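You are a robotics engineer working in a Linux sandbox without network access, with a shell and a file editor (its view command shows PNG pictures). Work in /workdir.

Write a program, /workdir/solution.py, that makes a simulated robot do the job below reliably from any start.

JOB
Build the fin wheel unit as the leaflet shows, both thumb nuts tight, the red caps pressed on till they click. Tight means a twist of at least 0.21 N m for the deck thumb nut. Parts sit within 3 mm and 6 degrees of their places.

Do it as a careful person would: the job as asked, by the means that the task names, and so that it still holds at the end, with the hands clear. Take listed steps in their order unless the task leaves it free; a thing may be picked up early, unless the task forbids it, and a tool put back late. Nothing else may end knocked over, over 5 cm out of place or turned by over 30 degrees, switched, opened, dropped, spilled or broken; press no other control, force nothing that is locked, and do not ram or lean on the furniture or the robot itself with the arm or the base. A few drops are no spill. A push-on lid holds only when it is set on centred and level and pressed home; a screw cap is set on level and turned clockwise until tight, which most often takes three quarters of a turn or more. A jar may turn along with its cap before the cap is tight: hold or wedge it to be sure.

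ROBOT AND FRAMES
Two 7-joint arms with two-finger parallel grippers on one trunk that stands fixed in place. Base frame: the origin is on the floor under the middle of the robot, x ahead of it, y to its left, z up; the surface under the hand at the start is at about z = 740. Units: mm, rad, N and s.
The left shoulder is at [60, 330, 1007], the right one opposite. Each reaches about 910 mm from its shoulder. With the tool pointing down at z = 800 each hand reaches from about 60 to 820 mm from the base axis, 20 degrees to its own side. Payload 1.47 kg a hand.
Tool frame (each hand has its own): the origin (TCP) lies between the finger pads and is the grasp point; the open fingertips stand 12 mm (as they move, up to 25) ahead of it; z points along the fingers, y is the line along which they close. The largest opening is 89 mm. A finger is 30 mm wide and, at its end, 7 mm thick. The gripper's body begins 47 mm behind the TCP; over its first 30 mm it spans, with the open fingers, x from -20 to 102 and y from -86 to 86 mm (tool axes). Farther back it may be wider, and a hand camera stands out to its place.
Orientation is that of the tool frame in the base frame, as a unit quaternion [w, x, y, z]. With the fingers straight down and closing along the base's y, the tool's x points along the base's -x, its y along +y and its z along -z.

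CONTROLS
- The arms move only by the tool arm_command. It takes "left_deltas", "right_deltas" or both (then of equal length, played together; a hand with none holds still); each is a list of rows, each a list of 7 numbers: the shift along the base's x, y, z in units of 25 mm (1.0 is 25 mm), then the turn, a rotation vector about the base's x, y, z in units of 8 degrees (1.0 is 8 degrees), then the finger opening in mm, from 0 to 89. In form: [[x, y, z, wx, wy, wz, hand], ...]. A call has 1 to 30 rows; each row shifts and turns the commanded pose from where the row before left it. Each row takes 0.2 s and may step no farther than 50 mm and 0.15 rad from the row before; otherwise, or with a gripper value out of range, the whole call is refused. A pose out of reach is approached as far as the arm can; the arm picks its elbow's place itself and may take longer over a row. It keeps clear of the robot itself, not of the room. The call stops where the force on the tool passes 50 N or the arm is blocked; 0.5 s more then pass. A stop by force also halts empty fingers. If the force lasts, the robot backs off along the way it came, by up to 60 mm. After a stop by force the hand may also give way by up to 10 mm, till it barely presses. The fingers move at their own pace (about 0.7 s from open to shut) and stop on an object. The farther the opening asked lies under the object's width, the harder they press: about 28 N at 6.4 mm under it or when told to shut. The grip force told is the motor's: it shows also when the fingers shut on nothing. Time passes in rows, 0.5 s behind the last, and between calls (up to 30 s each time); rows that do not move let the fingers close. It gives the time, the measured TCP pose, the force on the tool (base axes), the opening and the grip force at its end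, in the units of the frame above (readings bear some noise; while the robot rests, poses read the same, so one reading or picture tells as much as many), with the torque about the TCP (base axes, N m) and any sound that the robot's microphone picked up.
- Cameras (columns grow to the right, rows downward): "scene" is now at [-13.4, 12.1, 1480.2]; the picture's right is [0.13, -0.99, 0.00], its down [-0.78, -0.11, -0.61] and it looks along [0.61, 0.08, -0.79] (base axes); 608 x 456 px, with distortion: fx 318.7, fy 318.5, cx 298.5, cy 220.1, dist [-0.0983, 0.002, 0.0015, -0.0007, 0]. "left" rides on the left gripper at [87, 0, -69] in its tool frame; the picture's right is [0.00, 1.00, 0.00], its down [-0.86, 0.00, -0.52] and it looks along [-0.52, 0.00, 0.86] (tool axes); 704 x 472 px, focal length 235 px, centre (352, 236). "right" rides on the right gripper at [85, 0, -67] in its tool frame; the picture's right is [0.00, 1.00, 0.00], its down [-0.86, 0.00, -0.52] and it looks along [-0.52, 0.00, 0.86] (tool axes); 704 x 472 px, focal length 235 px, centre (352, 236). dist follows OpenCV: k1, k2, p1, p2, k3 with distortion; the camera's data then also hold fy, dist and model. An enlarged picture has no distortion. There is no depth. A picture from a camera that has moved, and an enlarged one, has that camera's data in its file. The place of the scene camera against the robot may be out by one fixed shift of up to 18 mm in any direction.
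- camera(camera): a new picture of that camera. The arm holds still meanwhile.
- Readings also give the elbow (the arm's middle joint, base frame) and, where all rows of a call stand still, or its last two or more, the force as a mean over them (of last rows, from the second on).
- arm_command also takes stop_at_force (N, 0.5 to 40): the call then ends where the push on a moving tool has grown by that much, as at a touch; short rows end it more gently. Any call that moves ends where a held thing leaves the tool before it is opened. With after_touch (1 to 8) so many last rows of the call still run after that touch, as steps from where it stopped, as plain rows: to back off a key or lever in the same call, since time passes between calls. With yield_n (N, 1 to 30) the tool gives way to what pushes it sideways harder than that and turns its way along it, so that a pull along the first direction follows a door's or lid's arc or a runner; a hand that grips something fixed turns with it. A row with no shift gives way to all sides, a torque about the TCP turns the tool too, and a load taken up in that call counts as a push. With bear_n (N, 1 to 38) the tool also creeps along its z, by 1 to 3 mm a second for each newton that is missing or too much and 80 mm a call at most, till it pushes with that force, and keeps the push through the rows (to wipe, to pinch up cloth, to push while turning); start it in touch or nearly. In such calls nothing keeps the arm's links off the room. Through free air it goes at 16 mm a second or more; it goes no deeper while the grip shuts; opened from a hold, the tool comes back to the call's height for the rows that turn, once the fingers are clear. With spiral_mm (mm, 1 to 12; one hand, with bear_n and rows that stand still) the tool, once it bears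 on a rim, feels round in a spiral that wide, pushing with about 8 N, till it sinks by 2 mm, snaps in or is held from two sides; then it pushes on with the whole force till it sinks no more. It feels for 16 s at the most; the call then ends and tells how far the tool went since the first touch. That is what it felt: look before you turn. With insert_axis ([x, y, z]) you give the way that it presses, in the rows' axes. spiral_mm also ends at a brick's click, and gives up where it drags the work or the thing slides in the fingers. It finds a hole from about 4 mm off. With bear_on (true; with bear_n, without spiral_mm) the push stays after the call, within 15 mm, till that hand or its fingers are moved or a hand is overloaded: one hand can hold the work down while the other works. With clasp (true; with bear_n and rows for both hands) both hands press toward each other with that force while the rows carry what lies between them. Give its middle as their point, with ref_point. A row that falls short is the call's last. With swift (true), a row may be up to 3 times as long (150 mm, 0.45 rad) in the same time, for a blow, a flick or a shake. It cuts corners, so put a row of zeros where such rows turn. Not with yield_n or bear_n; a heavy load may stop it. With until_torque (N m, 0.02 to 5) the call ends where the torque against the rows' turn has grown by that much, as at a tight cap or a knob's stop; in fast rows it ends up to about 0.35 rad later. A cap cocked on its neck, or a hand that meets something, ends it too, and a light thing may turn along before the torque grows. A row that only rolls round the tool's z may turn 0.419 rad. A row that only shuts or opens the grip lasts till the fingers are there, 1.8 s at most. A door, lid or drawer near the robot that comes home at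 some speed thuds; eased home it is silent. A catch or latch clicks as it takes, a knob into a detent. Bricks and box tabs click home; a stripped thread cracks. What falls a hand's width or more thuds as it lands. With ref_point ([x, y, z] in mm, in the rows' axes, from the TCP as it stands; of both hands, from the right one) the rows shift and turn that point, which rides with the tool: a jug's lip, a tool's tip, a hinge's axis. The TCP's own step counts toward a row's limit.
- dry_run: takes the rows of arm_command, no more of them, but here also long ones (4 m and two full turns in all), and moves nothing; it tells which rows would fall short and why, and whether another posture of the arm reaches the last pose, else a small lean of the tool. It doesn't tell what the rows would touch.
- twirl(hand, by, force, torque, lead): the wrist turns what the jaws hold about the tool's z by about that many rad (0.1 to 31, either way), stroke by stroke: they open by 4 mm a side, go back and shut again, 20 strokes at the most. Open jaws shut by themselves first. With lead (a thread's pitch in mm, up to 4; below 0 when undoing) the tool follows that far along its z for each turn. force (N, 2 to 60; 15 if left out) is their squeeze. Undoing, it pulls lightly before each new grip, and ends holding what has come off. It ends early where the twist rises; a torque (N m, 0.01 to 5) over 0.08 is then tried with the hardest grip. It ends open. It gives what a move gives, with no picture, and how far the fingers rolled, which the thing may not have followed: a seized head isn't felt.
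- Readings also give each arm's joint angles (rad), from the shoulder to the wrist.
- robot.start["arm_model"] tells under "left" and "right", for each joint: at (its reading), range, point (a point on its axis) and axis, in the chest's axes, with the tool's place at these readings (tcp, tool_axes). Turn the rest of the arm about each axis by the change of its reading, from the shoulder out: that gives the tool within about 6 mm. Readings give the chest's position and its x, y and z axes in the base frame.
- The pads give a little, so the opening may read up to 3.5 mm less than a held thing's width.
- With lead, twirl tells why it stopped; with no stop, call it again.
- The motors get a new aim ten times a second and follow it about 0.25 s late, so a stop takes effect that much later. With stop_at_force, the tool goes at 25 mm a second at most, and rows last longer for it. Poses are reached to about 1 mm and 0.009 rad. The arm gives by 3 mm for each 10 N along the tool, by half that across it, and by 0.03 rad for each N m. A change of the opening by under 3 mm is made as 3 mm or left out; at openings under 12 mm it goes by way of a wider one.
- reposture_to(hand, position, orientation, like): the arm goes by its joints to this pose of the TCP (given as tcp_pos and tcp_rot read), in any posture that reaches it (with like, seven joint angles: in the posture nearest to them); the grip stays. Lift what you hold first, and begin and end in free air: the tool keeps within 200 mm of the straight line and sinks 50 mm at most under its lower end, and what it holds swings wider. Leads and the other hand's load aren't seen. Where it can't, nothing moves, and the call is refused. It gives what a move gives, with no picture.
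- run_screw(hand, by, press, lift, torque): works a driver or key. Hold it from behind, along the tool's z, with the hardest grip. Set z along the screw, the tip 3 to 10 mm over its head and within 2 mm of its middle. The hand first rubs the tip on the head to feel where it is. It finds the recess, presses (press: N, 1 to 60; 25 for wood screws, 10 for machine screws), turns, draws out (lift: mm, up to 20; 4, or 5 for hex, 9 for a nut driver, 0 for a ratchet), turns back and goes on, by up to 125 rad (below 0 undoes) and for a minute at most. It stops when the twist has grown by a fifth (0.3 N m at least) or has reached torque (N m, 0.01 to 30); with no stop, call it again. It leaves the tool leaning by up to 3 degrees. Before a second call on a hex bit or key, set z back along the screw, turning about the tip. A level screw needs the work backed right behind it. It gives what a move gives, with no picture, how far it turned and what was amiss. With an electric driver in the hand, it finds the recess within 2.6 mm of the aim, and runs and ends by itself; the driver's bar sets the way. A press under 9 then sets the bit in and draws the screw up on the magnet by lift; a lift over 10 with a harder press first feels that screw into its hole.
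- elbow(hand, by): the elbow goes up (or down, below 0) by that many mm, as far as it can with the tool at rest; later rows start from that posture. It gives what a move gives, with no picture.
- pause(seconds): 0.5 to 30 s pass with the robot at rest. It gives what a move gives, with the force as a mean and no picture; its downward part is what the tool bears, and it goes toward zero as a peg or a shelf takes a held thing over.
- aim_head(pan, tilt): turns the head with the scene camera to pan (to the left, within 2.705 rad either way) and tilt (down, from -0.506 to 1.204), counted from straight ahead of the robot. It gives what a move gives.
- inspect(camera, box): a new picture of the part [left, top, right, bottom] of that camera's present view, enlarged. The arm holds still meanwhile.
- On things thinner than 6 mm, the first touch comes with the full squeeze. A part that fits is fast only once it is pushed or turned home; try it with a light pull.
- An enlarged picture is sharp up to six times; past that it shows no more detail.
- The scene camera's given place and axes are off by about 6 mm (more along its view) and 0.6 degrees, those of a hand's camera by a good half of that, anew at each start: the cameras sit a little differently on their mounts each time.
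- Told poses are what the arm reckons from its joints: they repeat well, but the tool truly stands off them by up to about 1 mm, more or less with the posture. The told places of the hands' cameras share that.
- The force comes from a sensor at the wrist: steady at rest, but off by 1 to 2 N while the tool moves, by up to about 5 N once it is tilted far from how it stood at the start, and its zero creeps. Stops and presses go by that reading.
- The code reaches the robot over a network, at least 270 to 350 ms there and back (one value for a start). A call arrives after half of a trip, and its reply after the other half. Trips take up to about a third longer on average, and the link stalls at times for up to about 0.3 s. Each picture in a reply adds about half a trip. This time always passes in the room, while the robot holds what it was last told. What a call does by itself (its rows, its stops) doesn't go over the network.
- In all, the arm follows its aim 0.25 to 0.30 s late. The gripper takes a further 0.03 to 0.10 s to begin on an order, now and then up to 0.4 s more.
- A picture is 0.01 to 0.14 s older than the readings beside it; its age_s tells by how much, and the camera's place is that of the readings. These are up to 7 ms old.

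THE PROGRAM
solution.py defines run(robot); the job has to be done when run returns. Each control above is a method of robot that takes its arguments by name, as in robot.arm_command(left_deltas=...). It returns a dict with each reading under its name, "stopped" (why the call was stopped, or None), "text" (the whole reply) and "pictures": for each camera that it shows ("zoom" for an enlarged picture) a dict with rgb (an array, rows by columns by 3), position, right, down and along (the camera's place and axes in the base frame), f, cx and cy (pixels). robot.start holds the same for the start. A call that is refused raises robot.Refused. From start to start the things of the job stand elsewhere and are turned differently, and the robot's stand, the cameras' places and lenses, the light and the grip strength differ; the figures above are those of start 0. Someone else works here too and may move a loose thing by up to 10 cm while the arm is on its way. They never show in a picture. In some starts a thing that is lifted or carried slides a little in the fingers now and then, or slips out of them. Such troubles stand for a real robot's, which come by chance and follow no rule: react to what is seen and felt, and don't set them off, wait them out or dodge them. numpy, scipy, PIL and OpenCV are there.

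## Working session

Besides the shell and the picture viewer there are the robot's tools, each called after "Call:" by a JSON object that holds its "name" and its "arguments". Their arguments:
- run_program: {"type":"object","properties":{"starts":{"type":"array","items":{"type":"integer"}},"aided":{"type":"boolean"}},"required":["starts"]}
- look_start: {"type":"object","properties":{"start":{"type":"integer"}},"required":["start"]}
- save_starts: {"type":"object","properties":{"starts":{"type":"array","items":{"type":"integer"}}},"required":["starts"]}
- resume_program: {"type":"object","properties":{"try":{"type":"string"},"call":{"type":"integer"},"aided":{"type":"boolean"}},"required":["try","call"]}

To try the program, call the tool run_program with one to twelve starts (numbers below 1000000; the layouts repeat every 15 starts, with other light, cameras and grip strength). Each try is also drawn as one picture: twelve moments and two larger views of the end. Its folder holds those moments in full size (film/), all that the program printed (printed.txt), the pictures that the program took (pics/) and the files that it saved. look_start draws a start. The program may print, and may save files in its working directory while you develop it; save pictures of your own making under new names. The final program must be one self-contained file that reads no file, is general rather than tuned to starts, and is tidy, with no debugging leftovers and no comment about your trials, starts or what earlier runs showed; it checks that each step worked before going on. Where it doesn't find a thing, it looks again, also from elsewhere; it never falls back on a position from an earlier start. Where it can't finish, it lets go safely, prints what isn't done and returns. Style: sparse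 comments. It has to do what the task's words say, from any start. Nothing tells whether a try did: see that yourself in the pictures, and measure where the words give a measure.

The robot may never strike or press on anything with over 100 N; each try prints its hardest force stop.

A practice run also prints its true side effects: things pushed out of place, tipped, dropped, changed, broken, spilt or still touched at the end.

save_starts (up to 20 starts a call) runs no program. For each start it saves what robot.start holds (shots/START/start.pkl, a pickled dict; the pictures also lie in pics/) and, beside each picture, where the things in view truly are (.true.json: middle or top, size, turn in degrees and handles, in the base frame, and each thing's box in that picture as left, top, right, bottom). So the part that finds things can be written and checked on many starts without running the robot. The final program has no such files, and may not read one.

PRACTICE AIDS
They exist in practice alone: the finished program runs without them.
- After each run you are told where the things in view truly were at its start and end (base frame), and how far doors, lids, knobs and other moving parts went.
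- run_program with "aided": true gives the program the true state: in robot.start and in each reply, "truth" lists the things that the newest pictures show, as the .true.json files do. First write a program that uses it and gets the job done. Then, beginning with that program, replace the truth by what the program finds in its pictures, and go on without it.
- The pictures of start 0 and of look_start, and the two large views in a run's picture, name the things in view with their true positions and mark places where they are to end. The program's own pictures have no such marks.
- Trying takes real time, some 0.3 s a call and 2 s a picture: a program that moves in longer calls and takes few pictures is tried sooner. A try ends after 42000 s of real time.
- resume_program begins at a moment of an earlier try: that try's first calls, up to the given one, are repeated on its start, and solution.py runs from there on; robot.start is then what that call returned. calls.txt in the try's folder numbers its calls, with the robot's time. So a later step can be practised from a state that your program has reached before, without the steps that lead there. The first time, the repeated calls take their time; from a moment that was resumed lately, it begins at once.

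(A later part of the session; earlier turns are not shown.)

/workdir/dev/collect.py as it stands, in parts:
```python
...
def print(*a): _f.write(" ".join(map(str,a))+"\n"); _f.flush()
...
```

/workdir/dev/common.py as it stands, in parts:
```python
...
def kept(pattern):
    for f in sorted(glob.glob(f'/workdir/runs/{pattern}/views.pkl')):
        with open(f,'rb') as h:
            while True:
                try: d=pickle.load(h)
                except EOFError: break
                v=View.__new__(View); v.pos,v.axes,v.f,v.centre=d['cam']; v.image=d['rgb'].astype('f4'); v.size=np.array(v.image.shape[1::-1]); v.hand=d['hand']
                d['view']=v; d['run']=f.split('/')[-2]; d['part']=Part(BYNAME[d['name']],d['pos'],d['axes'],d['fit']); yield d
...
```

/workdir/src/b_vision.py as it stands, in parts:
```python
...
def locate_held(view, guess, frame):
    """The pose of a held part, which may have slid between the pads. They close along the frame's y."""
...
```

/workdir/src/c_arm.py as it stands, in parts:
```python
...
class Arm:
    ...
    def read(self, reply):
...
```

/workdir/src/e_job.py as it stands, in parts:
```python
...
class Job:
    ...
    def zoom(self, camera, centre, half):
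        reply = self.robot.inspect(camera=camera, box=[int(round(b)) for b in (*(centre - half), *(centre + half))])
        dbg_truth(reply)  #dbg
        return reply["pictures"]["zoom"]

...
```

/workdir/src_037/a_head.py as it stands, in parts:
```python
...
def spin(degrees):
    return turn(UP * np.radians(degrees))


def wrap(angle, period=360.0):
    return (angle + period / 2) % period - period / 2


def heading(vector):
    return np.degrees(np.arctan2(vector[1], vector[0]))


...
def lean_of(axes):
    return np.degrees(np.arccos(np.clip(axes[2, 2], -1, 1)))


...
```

```bash
cd /workdir && cat src/d_plan.py; ls runs | tail -20; ls dev; cat dev/build.py; cat dev/sum.sh
```

```text
# ---------------------------------------------------------------- planning grips

PLAY = 5.0
TILTS = (0, 6, 12, 18, 24, 30, 36, 42, 48)
TURNOVER_TILTS = (-30, -15, 0, 15, 30, 45, 60)
CARRY_Z = TABLE_Z + 92
LEAFLET_LEAN = 0.27


def hand_points(opening):
    """Points on the hand's outside, in the tool frame."""
    points = []
    for k, (low, high) in enumerate(finger_boxes(opening) + [PALM, LENS_BRACKET, FLANGE]):
        step = 5 if k < 6 else 10
        grid = np.array(list(product(*(np.linspace(a, b, int((b - a) // step) + 2) for a, b in zip(low, high)))))
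        points.append(grid[(np.isclose(grid, low) | np.isclose(grid, high)).sum(1) >= 1 + (k < 10)])
        points.append(grid[np.isclose(grid[:, 2], high[2])])
    return np.unique(np.vstack(points), axis=0)


def grip_pose(part, yaw, tilt):
    """The tool's pose on a standing part. A tilted hand takes it with the lower corner of its pads."""
    axes, corner = part.axes @ tool_axes(yaw - part.yaw, tilt), 8 * min(1, tilt / 25)
    height = part.shape.tips + (15 - corner) * np.sin(np.radians(tilt))
    return part.point(UP * height) - axes @ (-corner, 0, tip_ahead(part.shape.grip)), axes


class Room:
    """What the hand has to keep clear of: things, and the walls that stand behind the free mat."""

    def __init__(self, things, table, outside, base):
        self.things, self.table, self.base = things, table, base
        self.border = table.grown(outside, 40)
        walls = outside & (table.xy[..., 0] > base.pos[0] + 90)
        self.wall_gap = cv2.distanceTransform((~walls).astype(np.uint8), cv2.DIST_L2, 5) * table.CELL

    def clearance(self, points, without=None):
        """The least gap for each row of a batch of point sets that differ in x and y only."""
        at_leaflet = abs(points[..., 1] - self.base.pos[1]) < 280
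        leaning = (at_leaflet * LEAFLET_LEAN * (points[..., 2] - TABLE_Z))[..., None] * (1, 0, 0)
        gaps = self.wall_gap[self.table.cell(points - leaning)].min(1) - 5
        for thing in self.things:
            low = points[:, points[0, :, 2] < thing.pos[2] + thing.shape.height + 12]
            if thing is not without and low.size and thing.gap(low[:, ::7]).min() < 40:
                gaps = np.minimum(gaps, thing.gap(low).min(1))
        return gaps

    def hand_gap(self, pos, axes, opening):
        return self.clearance((pos + hand_points(opening) @ axes.T)[None])[0]

    def space(self, part, spots):
        """The gap that the part would have, standing at each of these spots."""
        points = spots[:, None] + part.shape.footprint @ spin(part.yaw).T
        return np.min([thing.gap(points).min(1) for thing in self.things if thing is not part], axis=0)

    def free_spots(self, part, wanted=50):
        """The part standing at places on the table that have room for it, the best first."""
        spots = np.array(list(product(range(460, 581, 20), range(-460, 461, 20), [TABLE_Z])))
        spots = spots[~self.border[self.table.cell(spots[:, None] + part.shape.footprint @ spin(part.yaw).T)].any(1)]
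        gaps = self.space(part, spots)
        order = np.argsort(0.1 * abs(spots[:, 1]) - np.minimum(gaps, wanted))
        return [Part(part.shape, spots[k], spin(part.yaw)) for k in order if gaps[k] > 8]

    @staticmethod
    def reaches(arm, pos, axes, margin):
        """The arm gets to this pose and to carrying height above it."""
        spare = [arm.spare_reach(p, axes) for p in (pos, at_height(pos, max(pos[2], CARRY_Z + 40)))]
        return margin < min(spare) < 400 and abs(wrap(heading(axes[:, 1]) + 90 - arm.bearing(pos))) < 130

    def ease(self, arm, part, yaws, tilt):
        """How good it is to hold the part where it stands, for each yaw; -inf where it can't be done."""
        poses = [grip_pose(part, yaw, tilt) for yaw in yaws]
        lift = UP * max(CARRY_Z - part.pos[2], 0)
        spare = np.array([min(arm.spare_reach(p, a), arm.spare_reach(p + lift, a)) for p, a in poses])
        roll = abs(wrap(np.asarray(yaws) - arm.bearing(part.pos)))
        fine = (spare > 6) & (roll < 130)
        scores = np.full(len(yaws), -np.inf)
        if fine.any():
            hand = hand_points(part.shape.grip + 2 * PLAY)
            gap = self.clearance(np.array([p + hand @ a.T for (p, a), ok in zip(poses, fine) if ok]), part)
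            scores[fine] = np.where(gap > 1.0, -12 / (np.clip(gap, 0, 12) + 1), -np.inf)
        return scores - 0.008 * roll - 12 / np.clip(spare, 1, 40)


@dataclass
class Grip:
    arm: Arm
    part: Part
    tilt: float
    yaw: float
    turned: float     # by how much the part is turned on its way
    score: float


def plan_grip(room, arms, part, seat, tilts, match_spin):
    """The best way to take the part and to set it on the seat, or None."""
    period = part.shape.period if match_spin else 0
    yaws = part.yaw + np.array([0, 180]) if part.shape is PLATE else np.arange(-180, 180, 4.0)
    turns = seat.yaw - part.yaw + np.arange(0, 360, period) if period else np.arange(0, 360, 4.0)
    best = None
    for arm, tilt in product(arms, tilts):
        if best and best.score > -2.5 - 0.07 * tilt:
            continue
        taking = room.ease(arm, part, yaws, tilt)
        if not np.isfinite(taking).any():
            continue
        ends, index = np.unique(np.round(wrap(yaws[:, None] + turns), 3), return_inverse=True)
        setting = room.ease(arm, seat, ends, tilt)[index.reshape(len(yaws), -1)]
        scores = taking[:, None] + setting - 0.07 * tilt - 0.6 * arm.parked
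        i, j = np.unravel_index(scores.argmax(), scores.shape)
        if np.isfinite(scores[i, j]) and (best is None or scores[i, j] > best.score):
            best = Grip(arm, part, tilt, yaws[i], wrap(turns[j]), scores[i, j])
    return best


@dataclass
class Turnover:
    arm: Arm
    take: tuple       # the tool's pose on the fallen part
    put: tuple        # and where it sets it down
    opening: float
    result: Part


def plan_turnover(room, arms, part, spots):
    """The best way to take a fallen part by its widest ring and set it down more upright, or just elsewhere."""
    shape = part.shape
    bottom, top = max(shape.solids, key=lambda solid: solid[2])[3:]
    waist, corners, lean = part.point(UP * (bottom + top) / 2), np.vstack(part.outlines()), lean_of(part.axes)
    options = []
    for yaw, tilt in product(heading(part.axes[:, 2]) + np.arange(0, 360, 15), TURNOVER_TILTS):
        axes, slope = tool_axes(yaw, tilt), np.radians(abs(tilt))
        width = 2 * abs((corners - waist) @ axes[:, 1]).max()
        bite = min((waist[2] - part.bottom - 1.5) / (np.cos(slope) + np.sin(slope)), 8)
        pos = waist - axes @ (np.sign(tilt) * (bite - 15), 0, tip_ahead(width) - bite)
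        opening, skew = min(width + 2 * PLAY + 2, OPEN), np.arcsin(min(abs(part.axes[:, 2] @ axes[:, 1]), 1))
        able = [arm for arm in arms if room.reaches(arm, pos, axes, 6)]
        gap = room.hand_gap(pos, axes, opening) if able and bite > 3 else 0
        for arm, later in product(able if gap > 1 else (), TURNOVER_TILTS if skew < 0.2 else [tilt]):
            held = part.seen_from(Part(None, pos, axes))
            result = held.carried_by(Part(None, np.zeros(3), tool_axes(0, later)))
            tips = np.array([[15, 0, tip_ahead(width)], [-15, 0, tip_ahead(width)]]) @ tool_axes(0, later).T
            drop, after = max(result.bottom - tips[:, 2].min(), 0), lean_of(result.axes)
            if after < (10 if shape is NUT else 44):
                cost = 0.03 * after + 0.6 * drop
            elif lean > 135 and after < 105:
                cost = 12 + 0.05 * after + 0.6 * drop
            elif later == tilt:
                cost = 30
            else:
                continue
            cost += 8 * np.sin(2 * skew) + 12 / (min(gap, 12) + 1) + 8 / bite + 0.02 * (abs(tilt) + abs(later))
            cost += 0.008 * abs(wrap(yaw - arm.bearing(pos))) + 0.6 * arm.parked
            options.append((cost, arm, (pos, axes), opening, held, later, min(result.bottom, tips[:, 2].min())))
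    for _, arm, take, opening, held, later, lowest in sorted(options, key=lambda option: option[0]):
        for spot, roll in product(spots, (0, 30, -30, 60, -60)):
            axes = tool_axes(arm.bearing(spot.pos) + roll, later)
            pos = at_height(spot.pos - axes @ held.middle, TABLE_Z - lowest)
            if room.reaches(arm, pos, axes, 15) and room.hand_gap(pos, axes, opening) > 10:
                return Turnover(arm, take, (pos, axes), opening, held.carried_by(Part(None, pos, axes)))
    return None
031_start8
031_start9
032_start7
033_start7
034_start19
035_start19
036_start10
036_start13
036_start14
036_start19
036_start5
036_start6
037_start1005
037_start1006
037_start1007
037_start1008
037_start1009
037_start1010
037_start1011
037_start1012
H6.npy
basepos.py
build.py
cal.pkl
col.pkl
collect.py
common.py
dbg.py
e10.py
e4.py
e5.py
e6.py
e7.py
e8.py
e9.py
ed.py
exam.py
held.py
lib0.py
nutlib.py
o.png
stats.py
sum.sh
t1.py
t10.py
t11.py
t12.py
t13.py
t14.py
t15.py
t16.py
t17.py
t18.py
t19.py
t2.py
t20.py
t21.py
t22.py
t23.py
t3.py
t4.py
t5.py
t6.py
t7.py
t8.py
t9.py
v0.py
x_cap.py
x_dry.py
x_flip.py
x_jam.py
x_nut.py
x_track.py
import sys,glob
final='final' in sys.argv
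parts=[open(f).read().rstrip('\n') for f in sorted(glob.glob('/workdir/src/*.py'))]
if not final: parts.insert(1,open('/workdir/dev/dbg.py').read())
s='\n\n\n'.join(p.lstrip('\n') for p in parts)+'\n'
if final: s=''.join(l for l in s.splitlines(True) if '#dbg' not in l)
for a in sys.argv[1:]:
    if a.endswith('.py'): s+=open(a).read()
open('/workdir/solution.py','w').write(s); compile(s,'s','exec'); print(len(s.splitlines()),'lines')
for f in runs/$1*/dbg.txt; do echo "== ${f:5:14} steps $(grep -c STEP $f) caught $(grep push $f | awk '{print $2}' | sort -n | tail -1) stop $(grep -c staged $f) untw $(grep -c UNTWIST $f) $(tail -1 $(dirname $f)/printed.txt | cut -c1-50)"; grep -E "RETRY|STOP|OFF|HEARD|SHORT|SLID|SEARCH|GAVE" $f | cut -c1-150 | head -${2:-6}; done
```

```bash
cd /workdir && cat dev/dbg.py; cat dev/common.py; ls runs/037_start1011; cat runs/037_start1011/printed.txt; sed -n 385,425p runs/037_start1011/calls.txt | cut -c1-260
```

```text
np.set_printoptions(precision=2, suppress=True, linewidth=200)
_log = open("dbg.txt", "w"); _truth = {}; _pics = []
def dbg(*a):
    _log.write(" ".join(map(str, a)) + "\n"); _log.flush()
def dbg_truth(reply):
    t = reply.get('truth')
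    if t: _truth['t'] = t
def dbg_true(p):
    n = {'thumb nut': 'deck thumb nut'}.get(p.shape.name, p.shape.name)
    c = [t for t in _truth.get('t', []) if t['name'] == n]
    if not c: return ''
    t = min(c, key=lambda t: np.linalg.norm(p.point(UP * p.shape.height / 2) - t['centre']))
    return f"| true {np.array(t['centre']) - p.point(UP * p.shape.height / 2)} dyaw {wrap(t['yaw'] - p.yaw, p.shape.period or 1e-9):.1f} tilt {t['tilt']} z {t['foot_top_z']}"
def dbg_pic(view, parts, others=()):
    im = (255 * (np.clip(view.image, 0, 255)[..., ::-1] / 255.) ** .6).astype('u1').copy()
    for p in parts:
        for u in view.project(p.point(p.shape.edges[unhidden(view, p, [o for o in others if o is not p]), :3])):
            cv2.circle(im, (int(u[0] * 16), int(u[1] * 16)), 10, (0, 0, 255) if p.shape.name != 'wheel cap' else (255, 255, 0), -1, cv2.LINE_AA, 4)
    _pics.append(1); cv2.imwrite(f"v{len(_pics):03d}.jpg", im); dbg('  pic', len(_pics))
def dbg_text(reply):
    return ' ; '.join(l for l in reply['text'].splitlines() if not l.startswith(('left_', 'right_', 'chest', 'head', 'time', 'left joints', 'right joints')))
def dbg_keep(tag, view, part):
    import pickle
    with open('views.pkl', 'ab') as f:
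        pickle.dump(dict(tag=tag, name=part.shape.name, pos=part.pos, axes=part.axes, fit=part.fit, rgb=np.clip(view.image + .5, 0, 255).astype('u1'),
                         cam=(view.pos, view.axes, view.f, view.centre), hand=view.hand, truth=_truth.get('t')), f)
def dbg_nuts(arm):
    if 'truth' not in arm.robot.start: return ''
    t = arm.robot.inspect(camera=arm.side, box=[200, 150, 500, 400])['truth']
    return [(x['yaw'], x['centre'][2]) for x in t if 'nut' in x['name'] and apart(x['centre'], arm.pos) < 9]
def dbg_exam(job, views, shape, spot, known, part):
    import pickle
    with open('exam.pkl', 'ab') as f:
        pickle.dump(dict(name=shape.name, spot=spot, known=[(p.shape.name, p.pos, p.axes) for p in known], found=(part.pos, part.axes, part.fit), truth=_truth.get('t'),
                         outside=np.packbits(job.outside), oshape=job.outside.shape, low=job.table.low,
                         views=[dict(rgb=np.clip(v.image + .5, 0, 255).astype('u1'), cam=(v.pos, v.axes, v.f, v.centre), hand=v.hand) for v in views]), f)
import pickle,glob,sys,time,json
for f in sorted(glob.glob('/workdir/src/*.py')): exec(compile(open(f).read(),f,'exec'),globals())
def dbg(*a): pass
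dbg_pic=dbg_true=dbg_truth=dbg_keep=dbg_text=dbg
NAME={'drive gear':GEAR,'idler gear':IDLER,'pulling wheel':GREY_WHEEL,'sealing wheel':GOLD_WHEEL,'deck thumb nut':NUT,'wheel cap':CAP,'deck plate':PLATE}
def mkview(l,mount=np.zeros(6)): return View(l['pic'],mount,(l['pos'],l['axes'],l['opening']) if l['cam']!='scene' else None)
def overlay(view,parts,zoom=2,half=None,others=(),gamma=.6):
    im=(255*(np.clip(view.image,0,255)[...,::-1]/255.)**gamma).astype('u1'); im=cv2.resize(im,None,fx=zoom,fy=zoom,interpolation=cv2.INTER_CUBIC)
    for p in parts:
        uv=(view.project(p.point(p.shape.edges[unhidden(view,p,others),:3]))+.5)*zoom-.5
        for u in uv: cv2.circle(im,(int(u[0]*16),int(u[1]*16)),12,(0,0,255) if p.shape is not CAP else (255,255,0),-1,cv2.LINE_AA,4)
    if half:
        c=(view.project(parts[0].point(UP*parts[0].shape.height/2))*zoom); r=int(half*view.scale(parts[0].pos)*zoom)
        im=cv2.resize(cv2.getRectSubPix(im,(2*r,2*r),(float(c[0]),float(c[1]))),(380,380),interpolation=cv2.INTER_AREA)
    return im
def sheet(ims,n,path):
    ims=list(ims)
    while len(ims)%n: ims.append(ims[0]*0)
    cv2.imwrite(path,np.vstack([np.hstack(ims[i:i+n]) for i in range(0,len(ims),n)]))
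np.set_printoptions(precision=2,suppress=True,linewidth=200)
def classim(view):
    m=view.colours(); im=np.zeros(view.image.shape,'u1')
    for k,c in dict(red=(0,0,255),gold=(0,190,255),blue=(255,80,0),green=(0,110,0),light=(255,255,255),dark=(30,30,30)).items(): im[m[k]]=c
    return im
BYNAME={s.name:s for s in SMALL_PARTS+[PLATE]}
def kept(pattern):
    for f in sorted(glob.glob(f'/workdir/runs/{pattern}/views.pkl')):
        with open(f,'rb') as h:
            while True:
                try: d=pickle.load(h)
                except EOFError: break
                v=View.__new__(View); v.pos,v.axes,v.f,v.centre=d['cam']; v.image=d['rgb'].astype('f4'); v.size=np.array(v.image.shape[1::-1]); v.hand=d['hand']
                d['view']=v; d['run']=f.split('/')[-2]; d['part']=Part(BYNAME[d['name']],d['pos'],d['axes'],d['fit']); yield d
def loadpic(path):
    j=json.load(open(path[:-4]+'.json')); j={k:(np.array(v) if isinstance(v,list) else v) for k,v in j.items()}
    j['rgb']=cv2.imread(path)[...,::-1].copy(); return j
dbg_exam=dbg_nuts=dbg
BYNAME['base']=BASE
def exams(pattern):
    for f in sorted(glob.glob(f'/workdir/runs/{pattern}/exam.pkl')):
        with open(f,'rb') as h:
            while True:
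                try: d=pickle.load(h)
                except EOFError: break
                vs=[]
                for x in d['views']:
                    v=View.__new__(View); v.pos,v.axes,v.f,v.centre=x['cam']; v.image=x['rgb'].astype('f4'); v.size=np.array(v.image.shape[1::-1]); v.hand=x['hand']; vs.append(v)
                d['views']=vs; d['run']=f.split('/')[-2]; d['shape']=BYNAME[d['name']]; d['known']=[Part(BYNAME[n],p,a) for n,p,a in d['known']]
                d['part']=Part(d['shape'],*d['found'])
                out=np.unpackbits(d['outside'])[:np.prod(d['oshape'])].reshape(d['oshape'])>0
                def beyond(points,out=out,low=d['low']):
                    i=np.clip(np.round((points[...,:2]-low)/2).astype(int),0,np.array(out.shape)-1); return out[i[...,0],i[...,1]]
                d['beyond']=beyond; yield d
def outline_im(view,part,half=45,size=260,base=None):
    im=(255*(np.clip(view.image,0,255)[...,::-1]/255.)**.6).astype('u1') if base is None else base
    m=np.zeros(im.shape[:2],'u1')
    for b in part.outlines(): cv2.fillConvexPoly(m,cv2.convexHull((view.project(b)*8).astype('i4')),1,shift=3)
    im=im.copy(); cv2.drawContours(im,cv2.findContours(m,cv2.RETR_EXTERNAL,cv2.CHAIN_APPROX_NONE)[0],-1,(255,0,255),1)
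    c=view.project(part.middle); r=int(half*view.scale(part.middle))
    return cv2.resize(cv2.getRectSubPix(im,(2*r,2*r),(float(c[0]),float(c[1]))),(size,size),interpolation=cv2.INTER_CUBIC)
calls.txt
film
film.png
pics
printed.txt
solution.py
The nut holds against 0.29 N m.
Looking again: the thumb nut slipped out
The nut holds against 0.29 N m.
Looking again: the pulling wheel does not go in
Looking again: the pulling wheel slipped out
Looking again: the pulling wheel slipped out
Looking again: the right arm was stopped: stopped in row 1 (right hand): the held thing left the tool; the commanded pose is now the measured one
Looking again: no pulling wheel is in sight
Looking again: no pulling wheel is in sight
Looking again: no pulling wheel is in sight
Looking again: no pulling wheel is in sight
Stopped: the pulling wheel could not be fitted
Not fitted: pulling wheel, pulling wheel, sealing wheel, sealing wheel, wheel cap, wheel cap, wheel cap, wheel cap
385 1270.5 s arm_command
386 1270.8 s inspect
387 1272.7 s arm_command
388 1275.3 s arm_command
389 1275.6 s inspect
390 1278.9 s arm_command
391 1279.2 s inspect
392 1281.1 s arm_command
393 1284.9 s arm_command
394 1285.2 s inspect
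395 1286.5 s arm_command
396 1288.8 s arm_command
397 1290.6 s arm_command
398 1292.8 s arm_command
399 1294.9 s arm_command
400 1296.4 s arm_command
401 1296.9 s inspect
402 1298.3 s arm_command
403 1301.5 s arm_command
404 1303.9 s arm_command
405 1306.4 s arm_command
406 1308.2 s arm_command
407 1310.6 s arm_command
408 1313.1 s arm_command
409 1315.5 s arm_command
410 1318.0 s arm_command
411 1320.5 s arm_command
412 1323.0 s arm_command
413 1325.4 s arm_command
414 1327.9 s arm_command
415 1330.4 s arm_command
416 1332.4 s arm_command
417 1333.9 s arm_command
418 1335.0 s arm_command
419 1340.2 s arm_command
420 1341.5 s aim_head
421 1341.8 s camera
422 1342.3 s inspect
423 1342.8 s inspect
424 1343.2 s inspect
425 1348.9 s arm_command
```

```bash
cd /workdir && python3 dev/build.py && cat runs/037_start1012/printed.txt
```

```text
1716 lines
Looking again: the right arm falls short
The nut holds against 0.25 N m.
Looking again: the right arm falls short
The arm keeps its posture: it found no way there; nothing moved
The nut holds against 0.25 N m.
The fin wheel unit is built.
```

Call:
{"name": "run_program", "arguments": {"starts": [1011,1012], "aided": true}}

```text
start 1011: the program ran to its end; ended at 1820 s after 647 calls; force stops 0; side effects: none; picture: runs/038_start1011/film.png
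truly, at the start (base frame, mm): drive gear middle [582.0, 58.0, 763.0], turned -11.0 degrees; pulling wheel middle [558.0, -296.0, 747.0], turned -155.0 degrees; drive gear middle [439.0, -255.0, 763.0], turned -92.0 degrees; sealing wheel middle [498.0, 137.0, 747.0], turned -31.0 degrees; drive gear middle [785.0, -295.0, 763.0], turned -82.0 degrees; pulling wheel middle [444.0, 41.0, 747.0], turned 150.0 degrees; drive gear middle [672.0, -238.0, 763.0], turned -100.0 degrees; sealing wheel middle [797.0, 17.0, 747.0], turned -111.0 degrees; idler gear middle [609.0, -435.0, 751.0], turned -32.0 degrees; deck plate middle [662.0, 268.0, 751.0], turned 4.0 degrees; wheel cap middle [792.0, 408.0, 747.0], turned -9.0 degrees; wheel cap middle [581.0, 145.0, 747.0], turned -4.0 degrees; wheel cap middle [675.0, 422.0, 747.0], turned 129.0 degrees; wheel cap middle [844.0, 309.0, 747.0], turned 84.0 degrees; deck thumb nut middle [594.0, -113.0, 755.0], turned -68.0 degrees; deck thumb nut middle [468.0, -338.0, 755.0], turned -26.0 degrees
truly, at the end (base frame, mm): drive gear middle [650.0, 45.0, 783.0], turned -12.0 degrees; pulling wheel middle [650.0, 45.0, 799.0], turned 165.0 degrees; drive gear middle [700.0, 45.0, 783.0], turned -52.0 degrees; sealing wheel middle [700.0, -45.0, 799.0], turned -83.0 degrees; drive gear middle [650.0, -45.0, 783.0], turned -68.0 degrees; pulling wheel middle [700.0, 45.0, 799.0], turned 128.0 degrees; drive gear middle [700.0, -45.0, 783.0], turned -84.0 degrees; sealing wheel middle [650.0, -45.0, 799.0], turned -68.0 degrees; idler gear middle [700.0, 0.0, 771.0], turned 28.0 degrees; deck plate middle [675.0, 0.0, 796.0], turned -90.0 degrees; wheel cap middle [650.0, 45.0, 813.0], turned -40.0 degrees; wheel cap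 middle [700.0, 45.0, 813.0], turned -8.0 degrees; wheel cap middle [700.0, -45.0, 813.0], turned 104.0 degrees; wheel cap middle [650.0, -45.0, 813.0], turned 52.0 degrees; deck thumb nut middle [675.0, -110.0, 805.0], turned -136.0 degrees; deck thumb nut middle [675.0, 110.0, 805.0], turned 13.0 degrees
Looking again: the drive gear slipped out
The nut holds against 0.28 N m.
The nut holds against 0.30 N m.
Looking again: the wheel cap slipped out
The fin wheel unit is built.

start 1012: the program ran to its end; ended at 1472 s after 579 calls; force stops 0; side effects: none; picture: runs/038_start1012/film.png
truly, at the start (base frame, mm): drive gear middle [552.0, -167.0, 763.0], turned -69.0 degrees; pulling wheel middle [455.0, 114.0, 747.0], turned 139.0 degrees; drive gear middle [739.0, -292.0, 763.0], turned 12.0 degrees; sealing wheel middle [473.0, 195.0, 747.0], turned -22.0 degrees; drive gear middle [777.0, -477.0, 763.0], turned 100.0 degrees; pulling wheel middle [480.0, -422.0, 747.0], turned -151.0 degrees; drive gear middle [761.0, -377.0, 763.0], turned -170.0 degrees; sealing wheel middle [445.0, 18.0, 747.0], turned -111.0 degrees; idler gear middle [626.0, -360.0, 751.0], turned 89.0 degrees; deck plate middle [655.0, 180.0, 751.0], turned -10.0 degrees; wheel cap middle [575.0, -12.0, 747.0], turned -62.0 degrees; wheel cap middle [779.0, 38.0, 747.0], turned 98.0 degrees; wheel cap middle [573.0, 326.0, 747.0], turned -131.0 degrees; wheel cap middle [658.0, 362.0, 747.0], turned 116.0 degrees; deck thumb nut middle [758.0, -222.0, 755.0], turned -2.0 degrees; deck thumb nut middle [899.0, -382.0, 755.0], turned -134.0 degrees
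truly, at the end (base frame, mm): drive gear middle [700.0, -55.0, 783.0], turned -26.0 degrees; pulling wheel middle [700.0, -55.0, 799.0], turned 94.0 degrees; drive gear middle [650.0, -55.0, 783.0], turned 53.0 degrees; sealing wheel middle [650.0, -145.0, 799.0], turned -53.0 degrees; drive gear middle [650.0, -145.0, 783.0], turned 127.0 degrees; pulling wheel middle [650.0, -55.0, 799.0], turned -127.0 degrees; drive gear middle [700.0, -145.0, 783.0], turned -153.0 degrees; sealing wheel middle [700.0, -145.0, 799.0], turned -153.0 degrees; idler gear middle [700.0, -100.0, 771.0], turned 134.0 degrees; deck plate middle [675.0, -101.0, 796.0], turned -90.0 degrees; wheel cap middle [700.0, -55.0, 813.0], turned -41.0 degrees; wheel cap middle [650.0, -145.0, 813.0], turned 135.0 degrees; wheel cap middle [700.0, -145.0, 813.0], turned -168.0 degrees; wheel cap middle [650.0, -55.0, 813.0], turned 80.0 degrees; deck thumb nut middle [675.0, -210.0, 805.0], turned -2.0 degrees; deck thumb nut middle [675.0, 10.0, 805.0], turned -138.0 degrees
The nut holds against 0.25 N m.
The nut holds against 0.24 N m.
The fin wheel unit is built.
```

```bash
cd /workdir && ls runs/037_start1011/pics | sed -n '1,400p' | grep -E "^(38|39|40|41|42|43|44)" | grep png | tr '\n' ' '; cat > dev/x_truth.py <<'EOF'


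def run(robot):
    s = robot.start
    for side in ("left", "right"):
        print(side, s[side + "_tcp_pos"], s[side + "_tcp_rot"], s[side + "_gripper_width"], s[side + "_ft_force"], s[side + "_ft_torque"])
    for side in ("left", "right"):
        t = robot.inspect(camera=side, box=[100, 50, 600, 420])['truth']
        for x in t:
            if 600 < x['centre'][0] < 760 and abs(x['centre'][1]) < 130: print(side, x['name'], x['centre'], x['yaw'], x['tilt'])
EOF
python3 dev/build.py dev/x_truth.py
```

```text
437_zoom.png 440_zoom.png 442_zoom.png 445_zoom.png 1726 lines
```

Call:
{"name": "resume_program", "arguments": {"try": "037_start1011", "call": 402, "aided": true}}

```text
start 1011: the program ran to its end; ended at 1299 s after 2 calls; force stops 0; side effects: fin wheel is still touched; picture: runs/039_start1011/film.png
truly, at the start (base frame, mm): drive gear middle [582.0, 58.0, 763.0], turned -11.0 degrees; pulling wheel middle [558.0, -296.0, 747.0], turned -155.0 degrees; drive gear middle [439.0, -255.0, 763.0], turned -92.0 degrees; sealing wheel middle [498.0, 137.0, 747.0], turned -31.0 degrees; drive gear middle [785.0, -295.0, 763.0], turned -82.0 degrees; pulling wheel middle [444.0, 41.0, 747.0], turned 150.0 degrees; drive gear middle [672.0, -238.0, 763.0], turned -100.0 degrees; sealing wheel middle [797.0, 17.0, 747.0], turned -111.0 degrees; idler gear middle [609.0, -435.0, 751.0], turned -32.0 degrees; deck plate middle [662.0, 268.0, 751.0], turned 4.0 degrees; wheel cap middle [792.0, 408.0, 747.0], turned -9.0 degrees; wheel cap middle [581.0, 145.0, 747.0], turned -4.0 degrees; wheel cap middle [675.0, 422.0, 747.0], turned 129.0 degrees; wheel cap middle [844.0, 309.0, 747.0], turned 84.0 degrees; deck thumb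 nut middle [594.0, -113.0, 755.0], turned -68.0 degrees; deck thumb nut middle [468.0, -338.0, 755.0], turned -26.0 degrees
truly, at the end (base frame, mm): drive gear middle [650.0, 45.0, 783.0], turned -11.0 degrees; pulling wheel middle [558.0, -296.0, 747.0], turned -155.0 degrees; drive gear middle [700.0, 45.0, 783.0], turned -52.0 degrees; sealing wheel middle [498.0, 137.0, 747.0], turned -31.0 degrees; drive gear middle [650.0, -45.0, 783.0], turned -66.0 degrees; pulling wheel middle [697.0, 44.0, 827.0], turned 128.0 degrees; drive gear middle [700.0, -45.0, 783.0], turned -84.0 degrees; sealing wheel middle [797.0, 17.0, 747.0], turned -111.0 degrees; idler gear middle [700.0, 0.0, 771.0], turned 28.0 degrees; deck plate middle [675.0, 0.0, 796.0], turned -90.0 degrees; wheel cap middle [792.0, 408.0, 747.0], turned -9.0 degrees; wheel cap middle [581.0, 145.0, 747.0], turned -4.0 degrees; wheel cap middle [675.0, 422.0, 747.0], turned 129.0 degrees; wheel cap middle [844.0, 309.0, 747.0], turned 84.0 degrees; deck thumb nut middle [675.0, -110.0, 805.0], turned -38.0 degrees; deck thumb nut middle [675.0, 110.0, 805.0], turned 14.0 degrees
left [399.9, 610.1, 960.0] [0.0, 0.94, 0.342, 0.001] 38.0 [1.6, -0.2, -0.5] [0.02, 0.25, 0.01]
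right [696.6, 42.5, 853.6] [-0.027, 0.96, 0.258, 0.103] 48.8 [0.8, 0.1, -1.1] [0.01, 0.12, 0.04]
left drive gear [650.0, 45.0, 783.0] -11.0 0
left drive gear [700.0, 45.0, 783.0] -52.0 0
left drive gear [650.0, -45.0, 783.0] -66.0 0
left pulling wheel [697.0, 44.0, 827.0] 128.0 0
left drive gear [700.0, -45.0, 783.0] -84.0 0
left idler gear [700.0, 0.0, 771.0] 28.0 0
left deck plate [675.0, 0.0, 796.0] -90.0 0
left deck thumb nut [675.0, -110.0, 805.0] -38.0 0
left deck thumb nut [675.0, 110.0, 805.0] 14.0 0
right drive gear [650.0, 45.0, 783.0] -11.0 0
right drive gear [700.0, 45.0, 783.0] -52.0 0
right drive gear [650.0, -45.0, 783.0] -66.0 0
right pulling wheel [697.0, 44.0, 827.0] 128.0 0
right drive gear [700.0, -45.0, 783.0] -84.0 0
right idler gear [700.0, 0.0, 771.0] 28.0 0
right deck plate [675.0, 0.0, 796.0] -90.0 0
right deck thumb nut [675.0, -110.0, 805.0] -38.0 0
right deck thumb nut [675.0, 110.0, 805.0] 14.0 0
```

```bash
cd /workdir && ls runs/037_start1011/pics | grep png | tr '\n' ' '; python3 -c "
import cv2,numpy as np
ims=[cv2.imread(f'runs/037_start1011/pics/{n}_zoom.png') for n in (437,440,442,445)]
ims=[(255*(i/255.)**.6).astype('u1') for i in ims]
print([i.shape for i in ims])
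cv2.imwrite('dev/o.png',np.vstack([np.hstack(ims[:2]),np.hstack(ims[2:])]))"
```

```text
000_left.png 000_right.png 000_scene.png 011_scene.png 012_zoom.png 013_zoom.png 014_zoom.png 017_zoom.png 019_zoom.png 022_zoom.png 024_zoom.png 028_zoom.png 031_zoom.png 033_zoom.png 036_zoom.png 041_scene.png 042_zoom.png 043_zoom.png 044_zoom.png 047_zoom.png 051_zoom.png 060_zoom.png 073_zoom.png 076_zoom.png 080_zoom.png 089_zoom.png 096_zoom.png 101_zoom.png 104_zoom.png 113_zoom.png 121_zoom.png 124_zoom.png 128_zoom.png 134_zoom.png 143_zoom.png 146_zoom.png 149_zoom.png 157_zoom.png 165_zoom.png 169_zoom.png 172_zoom.png 181_zoom.png 186_zoom.png 191_zoom.png 194_zoom.png 201_zoom.png 209_zoom.png 212_zoom.png 219_zoom.png 287_zoom.png 290_zoom.png 293_zoom.png 300_zoom.png 307_zoom.png 310_zoom.png 319_scene.png 320_zoom.png 321_zoom.png 322_zoom.png 324_zoom.png 326_zoom.png 328_zoom.png 342_zoom.png 344_zoom.png 346_zoom.png 359_zoom.png 362_zoom.png 364_zoom.png 366_zoom.png 369_zoom.png 376_zoom.png 437_zoom.png 440_zoom.png 442_zoom.png 445_zoom.png 452_zoom.png 473_scene.png 474_zoom.png 475_zoom.png 476_zoom.png 479_zoom.png 482_zoom.png 485_zoom.png 489_zoom.png 493_zoom.png 497_zoom.png 501_zoom.png 505_zoom.png 509_zoom.png 513_zoom.png 518_zoom.png 522_zoom.png 526_zoom.png 529_zoom.png 532_zoom.png 535_zoom.png 538_zoom.png 541_zoom.png 544_zoom.png 546_zoom.png 548_zoom.png 551_zoom.png 564_scene.png 565_zoom.png 566_zoom.png 567_zoom.png 570_zoom.png 573_zoom.png 576_zoom.png 579_zoom.png 582_zoom.png 586_zoom.png 590_zoom.png 594_zoom.png 598_zoom.png 602_zoom.png 605_zoom.png 608_zoom.png 613_zoom.png 617_zoom.png 621_zoom.png 624_zoom.png 627_zoom.png 630_zoom.png 633_zoom.png 635_zoom.png 638_scene.png 639_zoom.png 640_zoom.png 641_zoom.png 644_zoom.png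 647_zoom.png 650_zoom.png 654_zoom.png 658_zoom.png 662_zoom.png 666_zoom.png 670_zoom.png 674_zoom.png 678_zoom.png 681_zoom.png 684_zoom.png 688_zoom.png 693_zoom.png 697_zoom.png 700_zoom.png 703_zoom.png 706_zoom.png 709_zoom.png 711_zoom.png 715_scene.png 716_zoom.png 717_zoom.png 718_zoom.png 721_zoom.png 724_zoom.png 727_zoom.png 730_zoom.png 733_zoom.png 737_zoom.png 741_zoom.png 745_zoom.png 749_zoom.png 753_zoom.png 756_zoom.png 759_zoom.png 763_zoom.png 767_zoom.png 772_zoom.png 775_zoom.png 778_zoom.png 781_zoom.png 784_zoom.png 786_zoom.png 789_scene.png 790_zoom.png 791_zoom.png 792_zoom.png 795_zoom.png 798_zoom.png 801_zoom.png 805_zoom.png 809_zoom.png 813_zoom.png 817_zoom.png 821_zoom.png 825_zoom.png 829_zoom.png 832_zoom.png 835_zoom.png 839_zoom.png 843_zoom.png 847_zoom.png 851_zoom.png 854_zoom.png 857_zoom.png 860_zoom.png 862_zoom.png [(472, 704, 3), (472, 704, 3), (472, 704, 3), (472, 704, 3)]
```

View /workdir/dev/o.png

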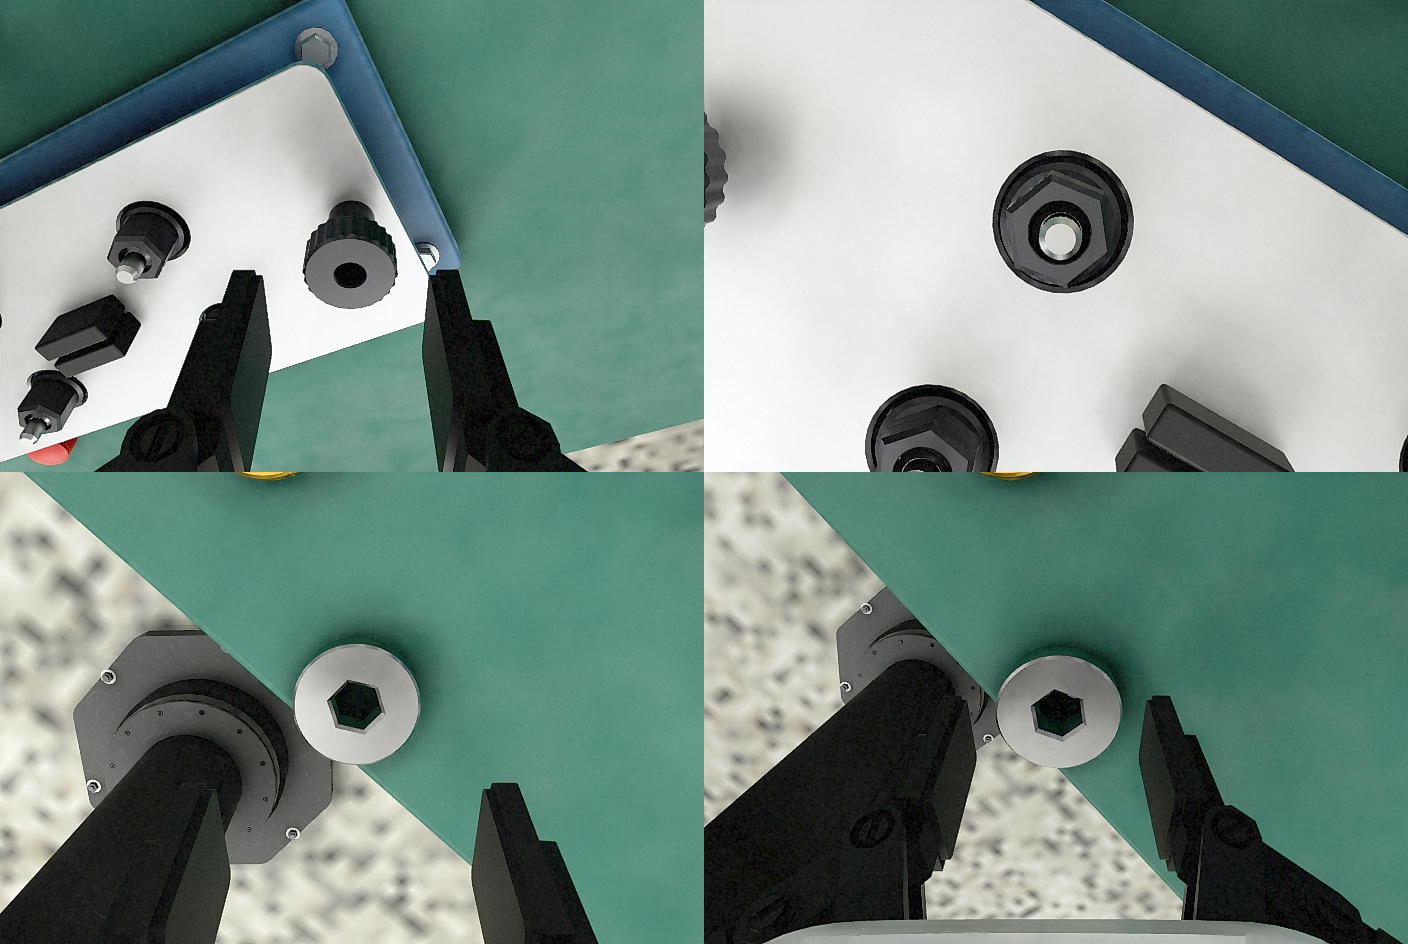

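```bash
cd /workdir && cat runs/037_start1011/pics/452_zoom.json; ls runs/039_start1011/pics; python3 -c "
import cv2,numpy as np,glob
fs=['runs/037_start1011/pics/452_zoom.png']+sorted(glob.glob('runs/039_start1011/pics/*zoom.png'))[-1:]
ims=[cv2.imread(f) for f in fs]
ims=[cv2.resize((255*(i/255.)**.6).astype('u1'),(704,472)) for i in ims]
cv2.imwrite('dev/o.png',np.hstack(ims))"
```

```text
{"position": [759.0, 78.4, 944.8], "right": [0.5005, -0.8658, 0.0012], "down": [-0.8186, -0.4727, 0.3261], "along": [-0.2817, -0.1642, -0.9453], "f": 402.9, "cx": 358.0, "cy": 176.9, "age_s": 0.041}455_zoom.json
455_zoom.png
456_zoom.json
456_zoom.png
```

View /workdir/dev/o.png

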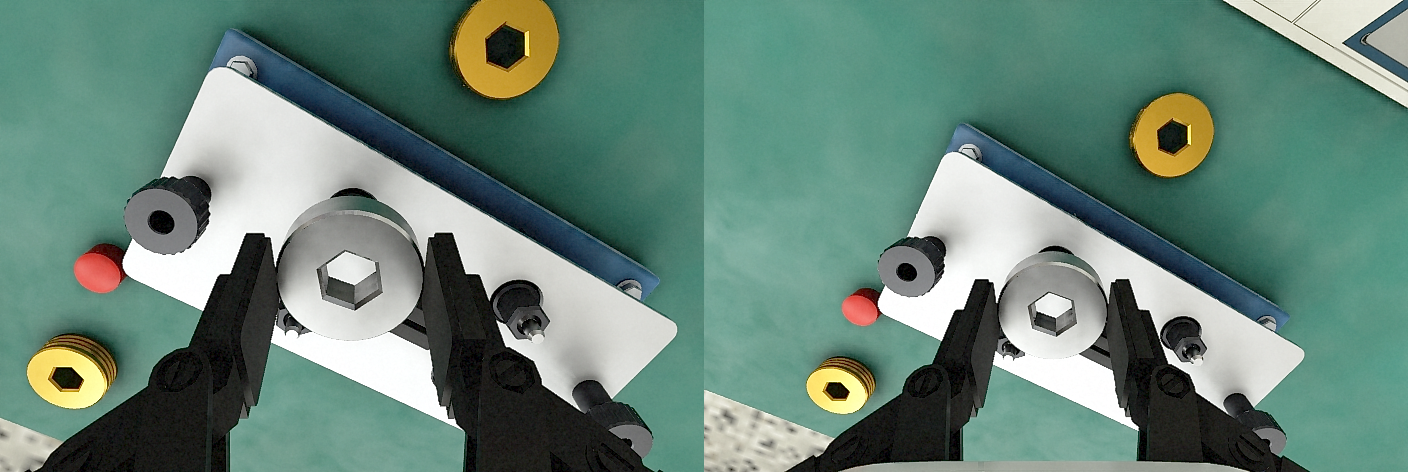

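```bash
cd /workdir && cat > dev/t24.py <<'EOF'
exec(open('/workdir/dev/common.py').read())
NM={'thumb nut':'deck thumb nut'}
rows=[]
for d in kept('0[23]*'):
    if d['tag']!='held' or not d['truth']: continue
    g=d['part']; c=[t for t in d['truth'] if t['name']==NM.get(d['name'],d['name'])]
    if not c: continue
    t=min(c,key=lambda t:np.linalg.norm(g.middle-t['centre']))
    pos,axes,w=d['hand']; fr=spin(heading(axes[:,1])+90)
    off=(np.array(t['centre'])-g.middle)@fr
    f=locate_held(d['view'],g,fr)
    err=(np.array(t['centre'])-f.middle)@fr
    rows.append((d['run'],d['name'],off,err,f.fit,t['tilt'],180-lean_of(axes),wrap(t['yaw']-g.yaw,g.shape.period or 1e-9)))
print(len(rows))
for r in rows:
    if np.linalg.norm(r[2])>2.2 or np.linalg.norm(r[3][:2])>1.8: print(r[0],r[1],'slide',r[2],'err',r[3],'fit %.2f'%r[4],'tilt',r[5],'tool %.0f'%r[6],'dyaw %.0f'%r[7])
EOF
python3 dev/t24.py
```

```text
407
022_start11 deck plate slide [ 1.65 -0.86  2.1 ] err [ 0.48 -0.47  2.04] fit 0.61 tilt 0 tool 0 dyaw -0
022_start14 drive gear slide [-1.7   1.23  0.9 ] err [-0.72  0.55  0.4 ] fit 0.89 tilt 0 tool 0 dyaw -0
022_start16 wheel cap slide [-2.76 -0.51 -2.35] err [-0.58 -0.51  0.83] fit 0.84 tilt 1 tool 37 dyaw 0
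022_start19 deck plate slide [-2.14  0.1  -3.  ] err [-1.23 -0.46 -0.84] fit 0.66 tilt 0 tool 0 dyaw -1
022_start21 idler gear slide [-1.49  0.88 -1.4 ] err [-2.26  1.27 -1.92] fit 0.64 tilt 0 tool 6 dyaw 0
027_start11 deck plate slide [ 1.59 -0.68  1.6 ] err [-0.13  0.32  1.42] fit 0.70 tilt 0 tool 0 dyaw 0
027_start19 pulling wheel slide [-1.5  -0.24 -4.7 ] err [-2.12  0.18 -2.83] fit 0.40 tilt 0 tool 6 dyaw 4
027_start19 wheel cap slide [-1.14 -0.38 -3.5 ] err [-2.17  0.05 -0.03] fit 0.37 tilt 0 tool 6 dyaw -0
027_start8 thumb nut slide [-0.16 -0.75 -2.2 ] err [-1.14 -0.32 -1.39] fit 0.98 tilt 1 tool 0 dyaw -0
027_start8 pulling wheel slide [-1.63 -1.45 -2.3 ] err [-0.42 -0.52 -0.56] fit 0.91 tilt 0 tool 0 dyaw 1
031_start0 idler gear slide [ 0.43 -0.33 -0.2 ] err [ 1.69 -1.15  0.22] fit 0.56 tilt 0 tool 0 dyaw 0
031_start0 sealing wheel slide [ 0.64 -0.81 -0.4 ] err [ 1.23 -1.39  0.13] fit 0.81 tilt 0 tool 0 dyaw -1
031_start0 wheel cap slide [-2.24 -0.18 -0.7 ] err [-0.37 -1.2  -0.54] fit 0.52 tilt 0 tool 0 dyaw -0
031_start21 idler gear slide [-0.83  0.69  0.  ] err [-0.72  1.81 -0.12] fit 0.39 tilt 0 tool 6 dyaw -0
031_start21 drive gear slide [-0.4  -0.26 -4.2 ] err [-1.13  1.31 -0.72] fit 0.68 tilt 0 tool 12 dyaw 0
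031_start7 idler gear slide [0.67 0.81 0.2 ] err [ 0.81  1.68 -0.26] fit 0.37 tilt 0 tool 0 dyaw -0
031_start7 drive gear slide [1.11 1.   0.  ] err [ 0.89  2.23 -0.44] fit 0.78 tilt 0 tool 6 dyaw 0
031_start7 drive gear slide [1.32 1.18 0.2 ] err [ 1.57  1.15 -0.43] fit 0.92 tilt 0 tool 0 dyaw 0
031_start7 drive gear slide [-1.25  1.86 -0.2 ] err [-0.84  2.48 -0.81] fit 0.90 tilt 0 tool 0 dyaw -0
031_start7 drive gear slide [0.88 1.76 0.6 ] err [ 0.64  1.98 -0.42] fit 0.73 tilt 0 tool 12 dyaw -0
031_start7 thumb nut slide [ 1.37  1.82 -0.  ] err [ 1.28  2.65 -5.06] fit 0.86 tilt 1 tool 48 dyaw -0
031_start7 thumb nut slide [0.83 0.86 0.1 ] err [ 0.19  1.88 -0.72] fit 0.97 tilt 1 tool 0 dyaw 0
031_start7 thumb nut slide [-0.12  2.2  -0.41] err [ 1.1   2.54 -1.21] fit 0.75 tilt 1 tool 24 dyaw -0
031_start7 thumb nut slide [ 1.19  0.82 -0.4 ] err [ 0.37  2.37 -0.9 ] fit 0.96 tilt 1 tool 0 dyaw -0
031_start7 pulling wheel slide [0.61 0.4  0.3 ] err [0.52 2.01 0.27] fit 0.89 tilt 0 tool 0 dyaw -0
031_start7 pulling wheel slide [-1.07  1.23 -0.2 ] err [-0.75  1.86 -0.52] fit 0.99 tilt 0 tool 0 dyaw -1
031_start7 sealing wheel slide [0.41 1.45 0.5 ] err [-0.41  2.51  0.43] fit 0.99 tilt 0 tool 0 dyaw -0
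031_start7 sealing wheel slide [1.46 0.79 0.1 ] err [0.92 2.27 0.07] fit 0.98 tilt 0 tool 0 dyaw 0
031_start7 wheel cap slide [1.06 1.57 0.4 ] err [0.64 2.11 0.62] fit 0.55 tilt 0 tool 0 dyaw 0
031_start8 deck plate slide [ 0.45 -0.21 -4.8 ] err [-1.22  0.19 -0.67] fit 0.87 tilt 0 tool 0 dyaw -0
031_start8 pulling wheel slide [-0.87  0.24 -7.2 ] err [-0.18 -0.02 -0.09] fit 0.79 tilt 0 tool 0 dyaw -1
031_start8 sealing wheel slide [-1.44 -1.73 -0.9 ] err [-0.38 -0.81 -0.37] fit 1.00 tilt 0 tool 0 dyaw -1
036_start10 idler gear slide [1.94 0.73 0.8 ] err [ 1.18 -0.1   0.15] fit 0.53 tilt 0 tool 0 dyaw 0
036_start10 pulling wheel slide [ 2.2 -0.1 -5.6] err [ 1.53  0.19 -0.97] fit 0.79 tilt 0 tool 0 dyaw 1
036_start13 drive gear slide [-0.35  1.13 -0.6 ] err [ 0.65  1.91 -0.04] fit 0.87 tilt 0 tool 0 dyaw 1
036_start13 deck plate slide [-0.4  0.3  0.4] err [-1.93  0.33  0.06] fit 0.72 tilt 0 tool 0 dyaw -1
036_start13 thumb nut slide [ 1.31  0.05 -0.2 ] err [ 1.82  0.64 -0.15] fit 1.00 tilt 0 tool 0 dyaw -0
036_start13 pulling wheel slide [ 1.37 -0.48 -0.1 ] err [2.17 0.73 0.82] fit 0.85 tilt 0 tool 12 dyaw 1
036_start14 pulling wheel slide [-1.4  -1.25 -1.4 ] err [-0.82  0.5  -0.31] fit 0.88 tilt 0 tool 1 dyaw -1
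036_start14 wheel cap slide [-1.84 -0.78 -0.7 ] err [-1.86 -0.1  -0.12] fit 0.41 tilt 0 tool 18 dyaw -0
036_start19 deck plate slide [-1.66 -0.65 -0.8 ] err [-1.66 -1.04  0.24] fit 0.71 tilt 0 tool 0 dyaw 0
036_start6 wheel cap slide [-1.09 -0.73 -0.01] err [-0.89 -1.61  0.09] fit 0.50 tilt 0 tool 12 dyaw -0
038_start1011 drive gear slide [ 1.69  0.79 -0.61] err [1.92 0.65 0.16] fit 0.93 tilt 0 tool 12 dyaw 1
038_start1011 deck plate slide [ 0.3  -0.56 -3.2 ] err [-0.77  0.02 -0.89] fit 0.86 tilt 0 tool 1 dyaw 0
038_start1011 wheel cap slide [1.79 1.08 1.6 ] err [1.71 0.55 1.58] fit 0.51 tilt 0 tool 0 dyaw -0
```

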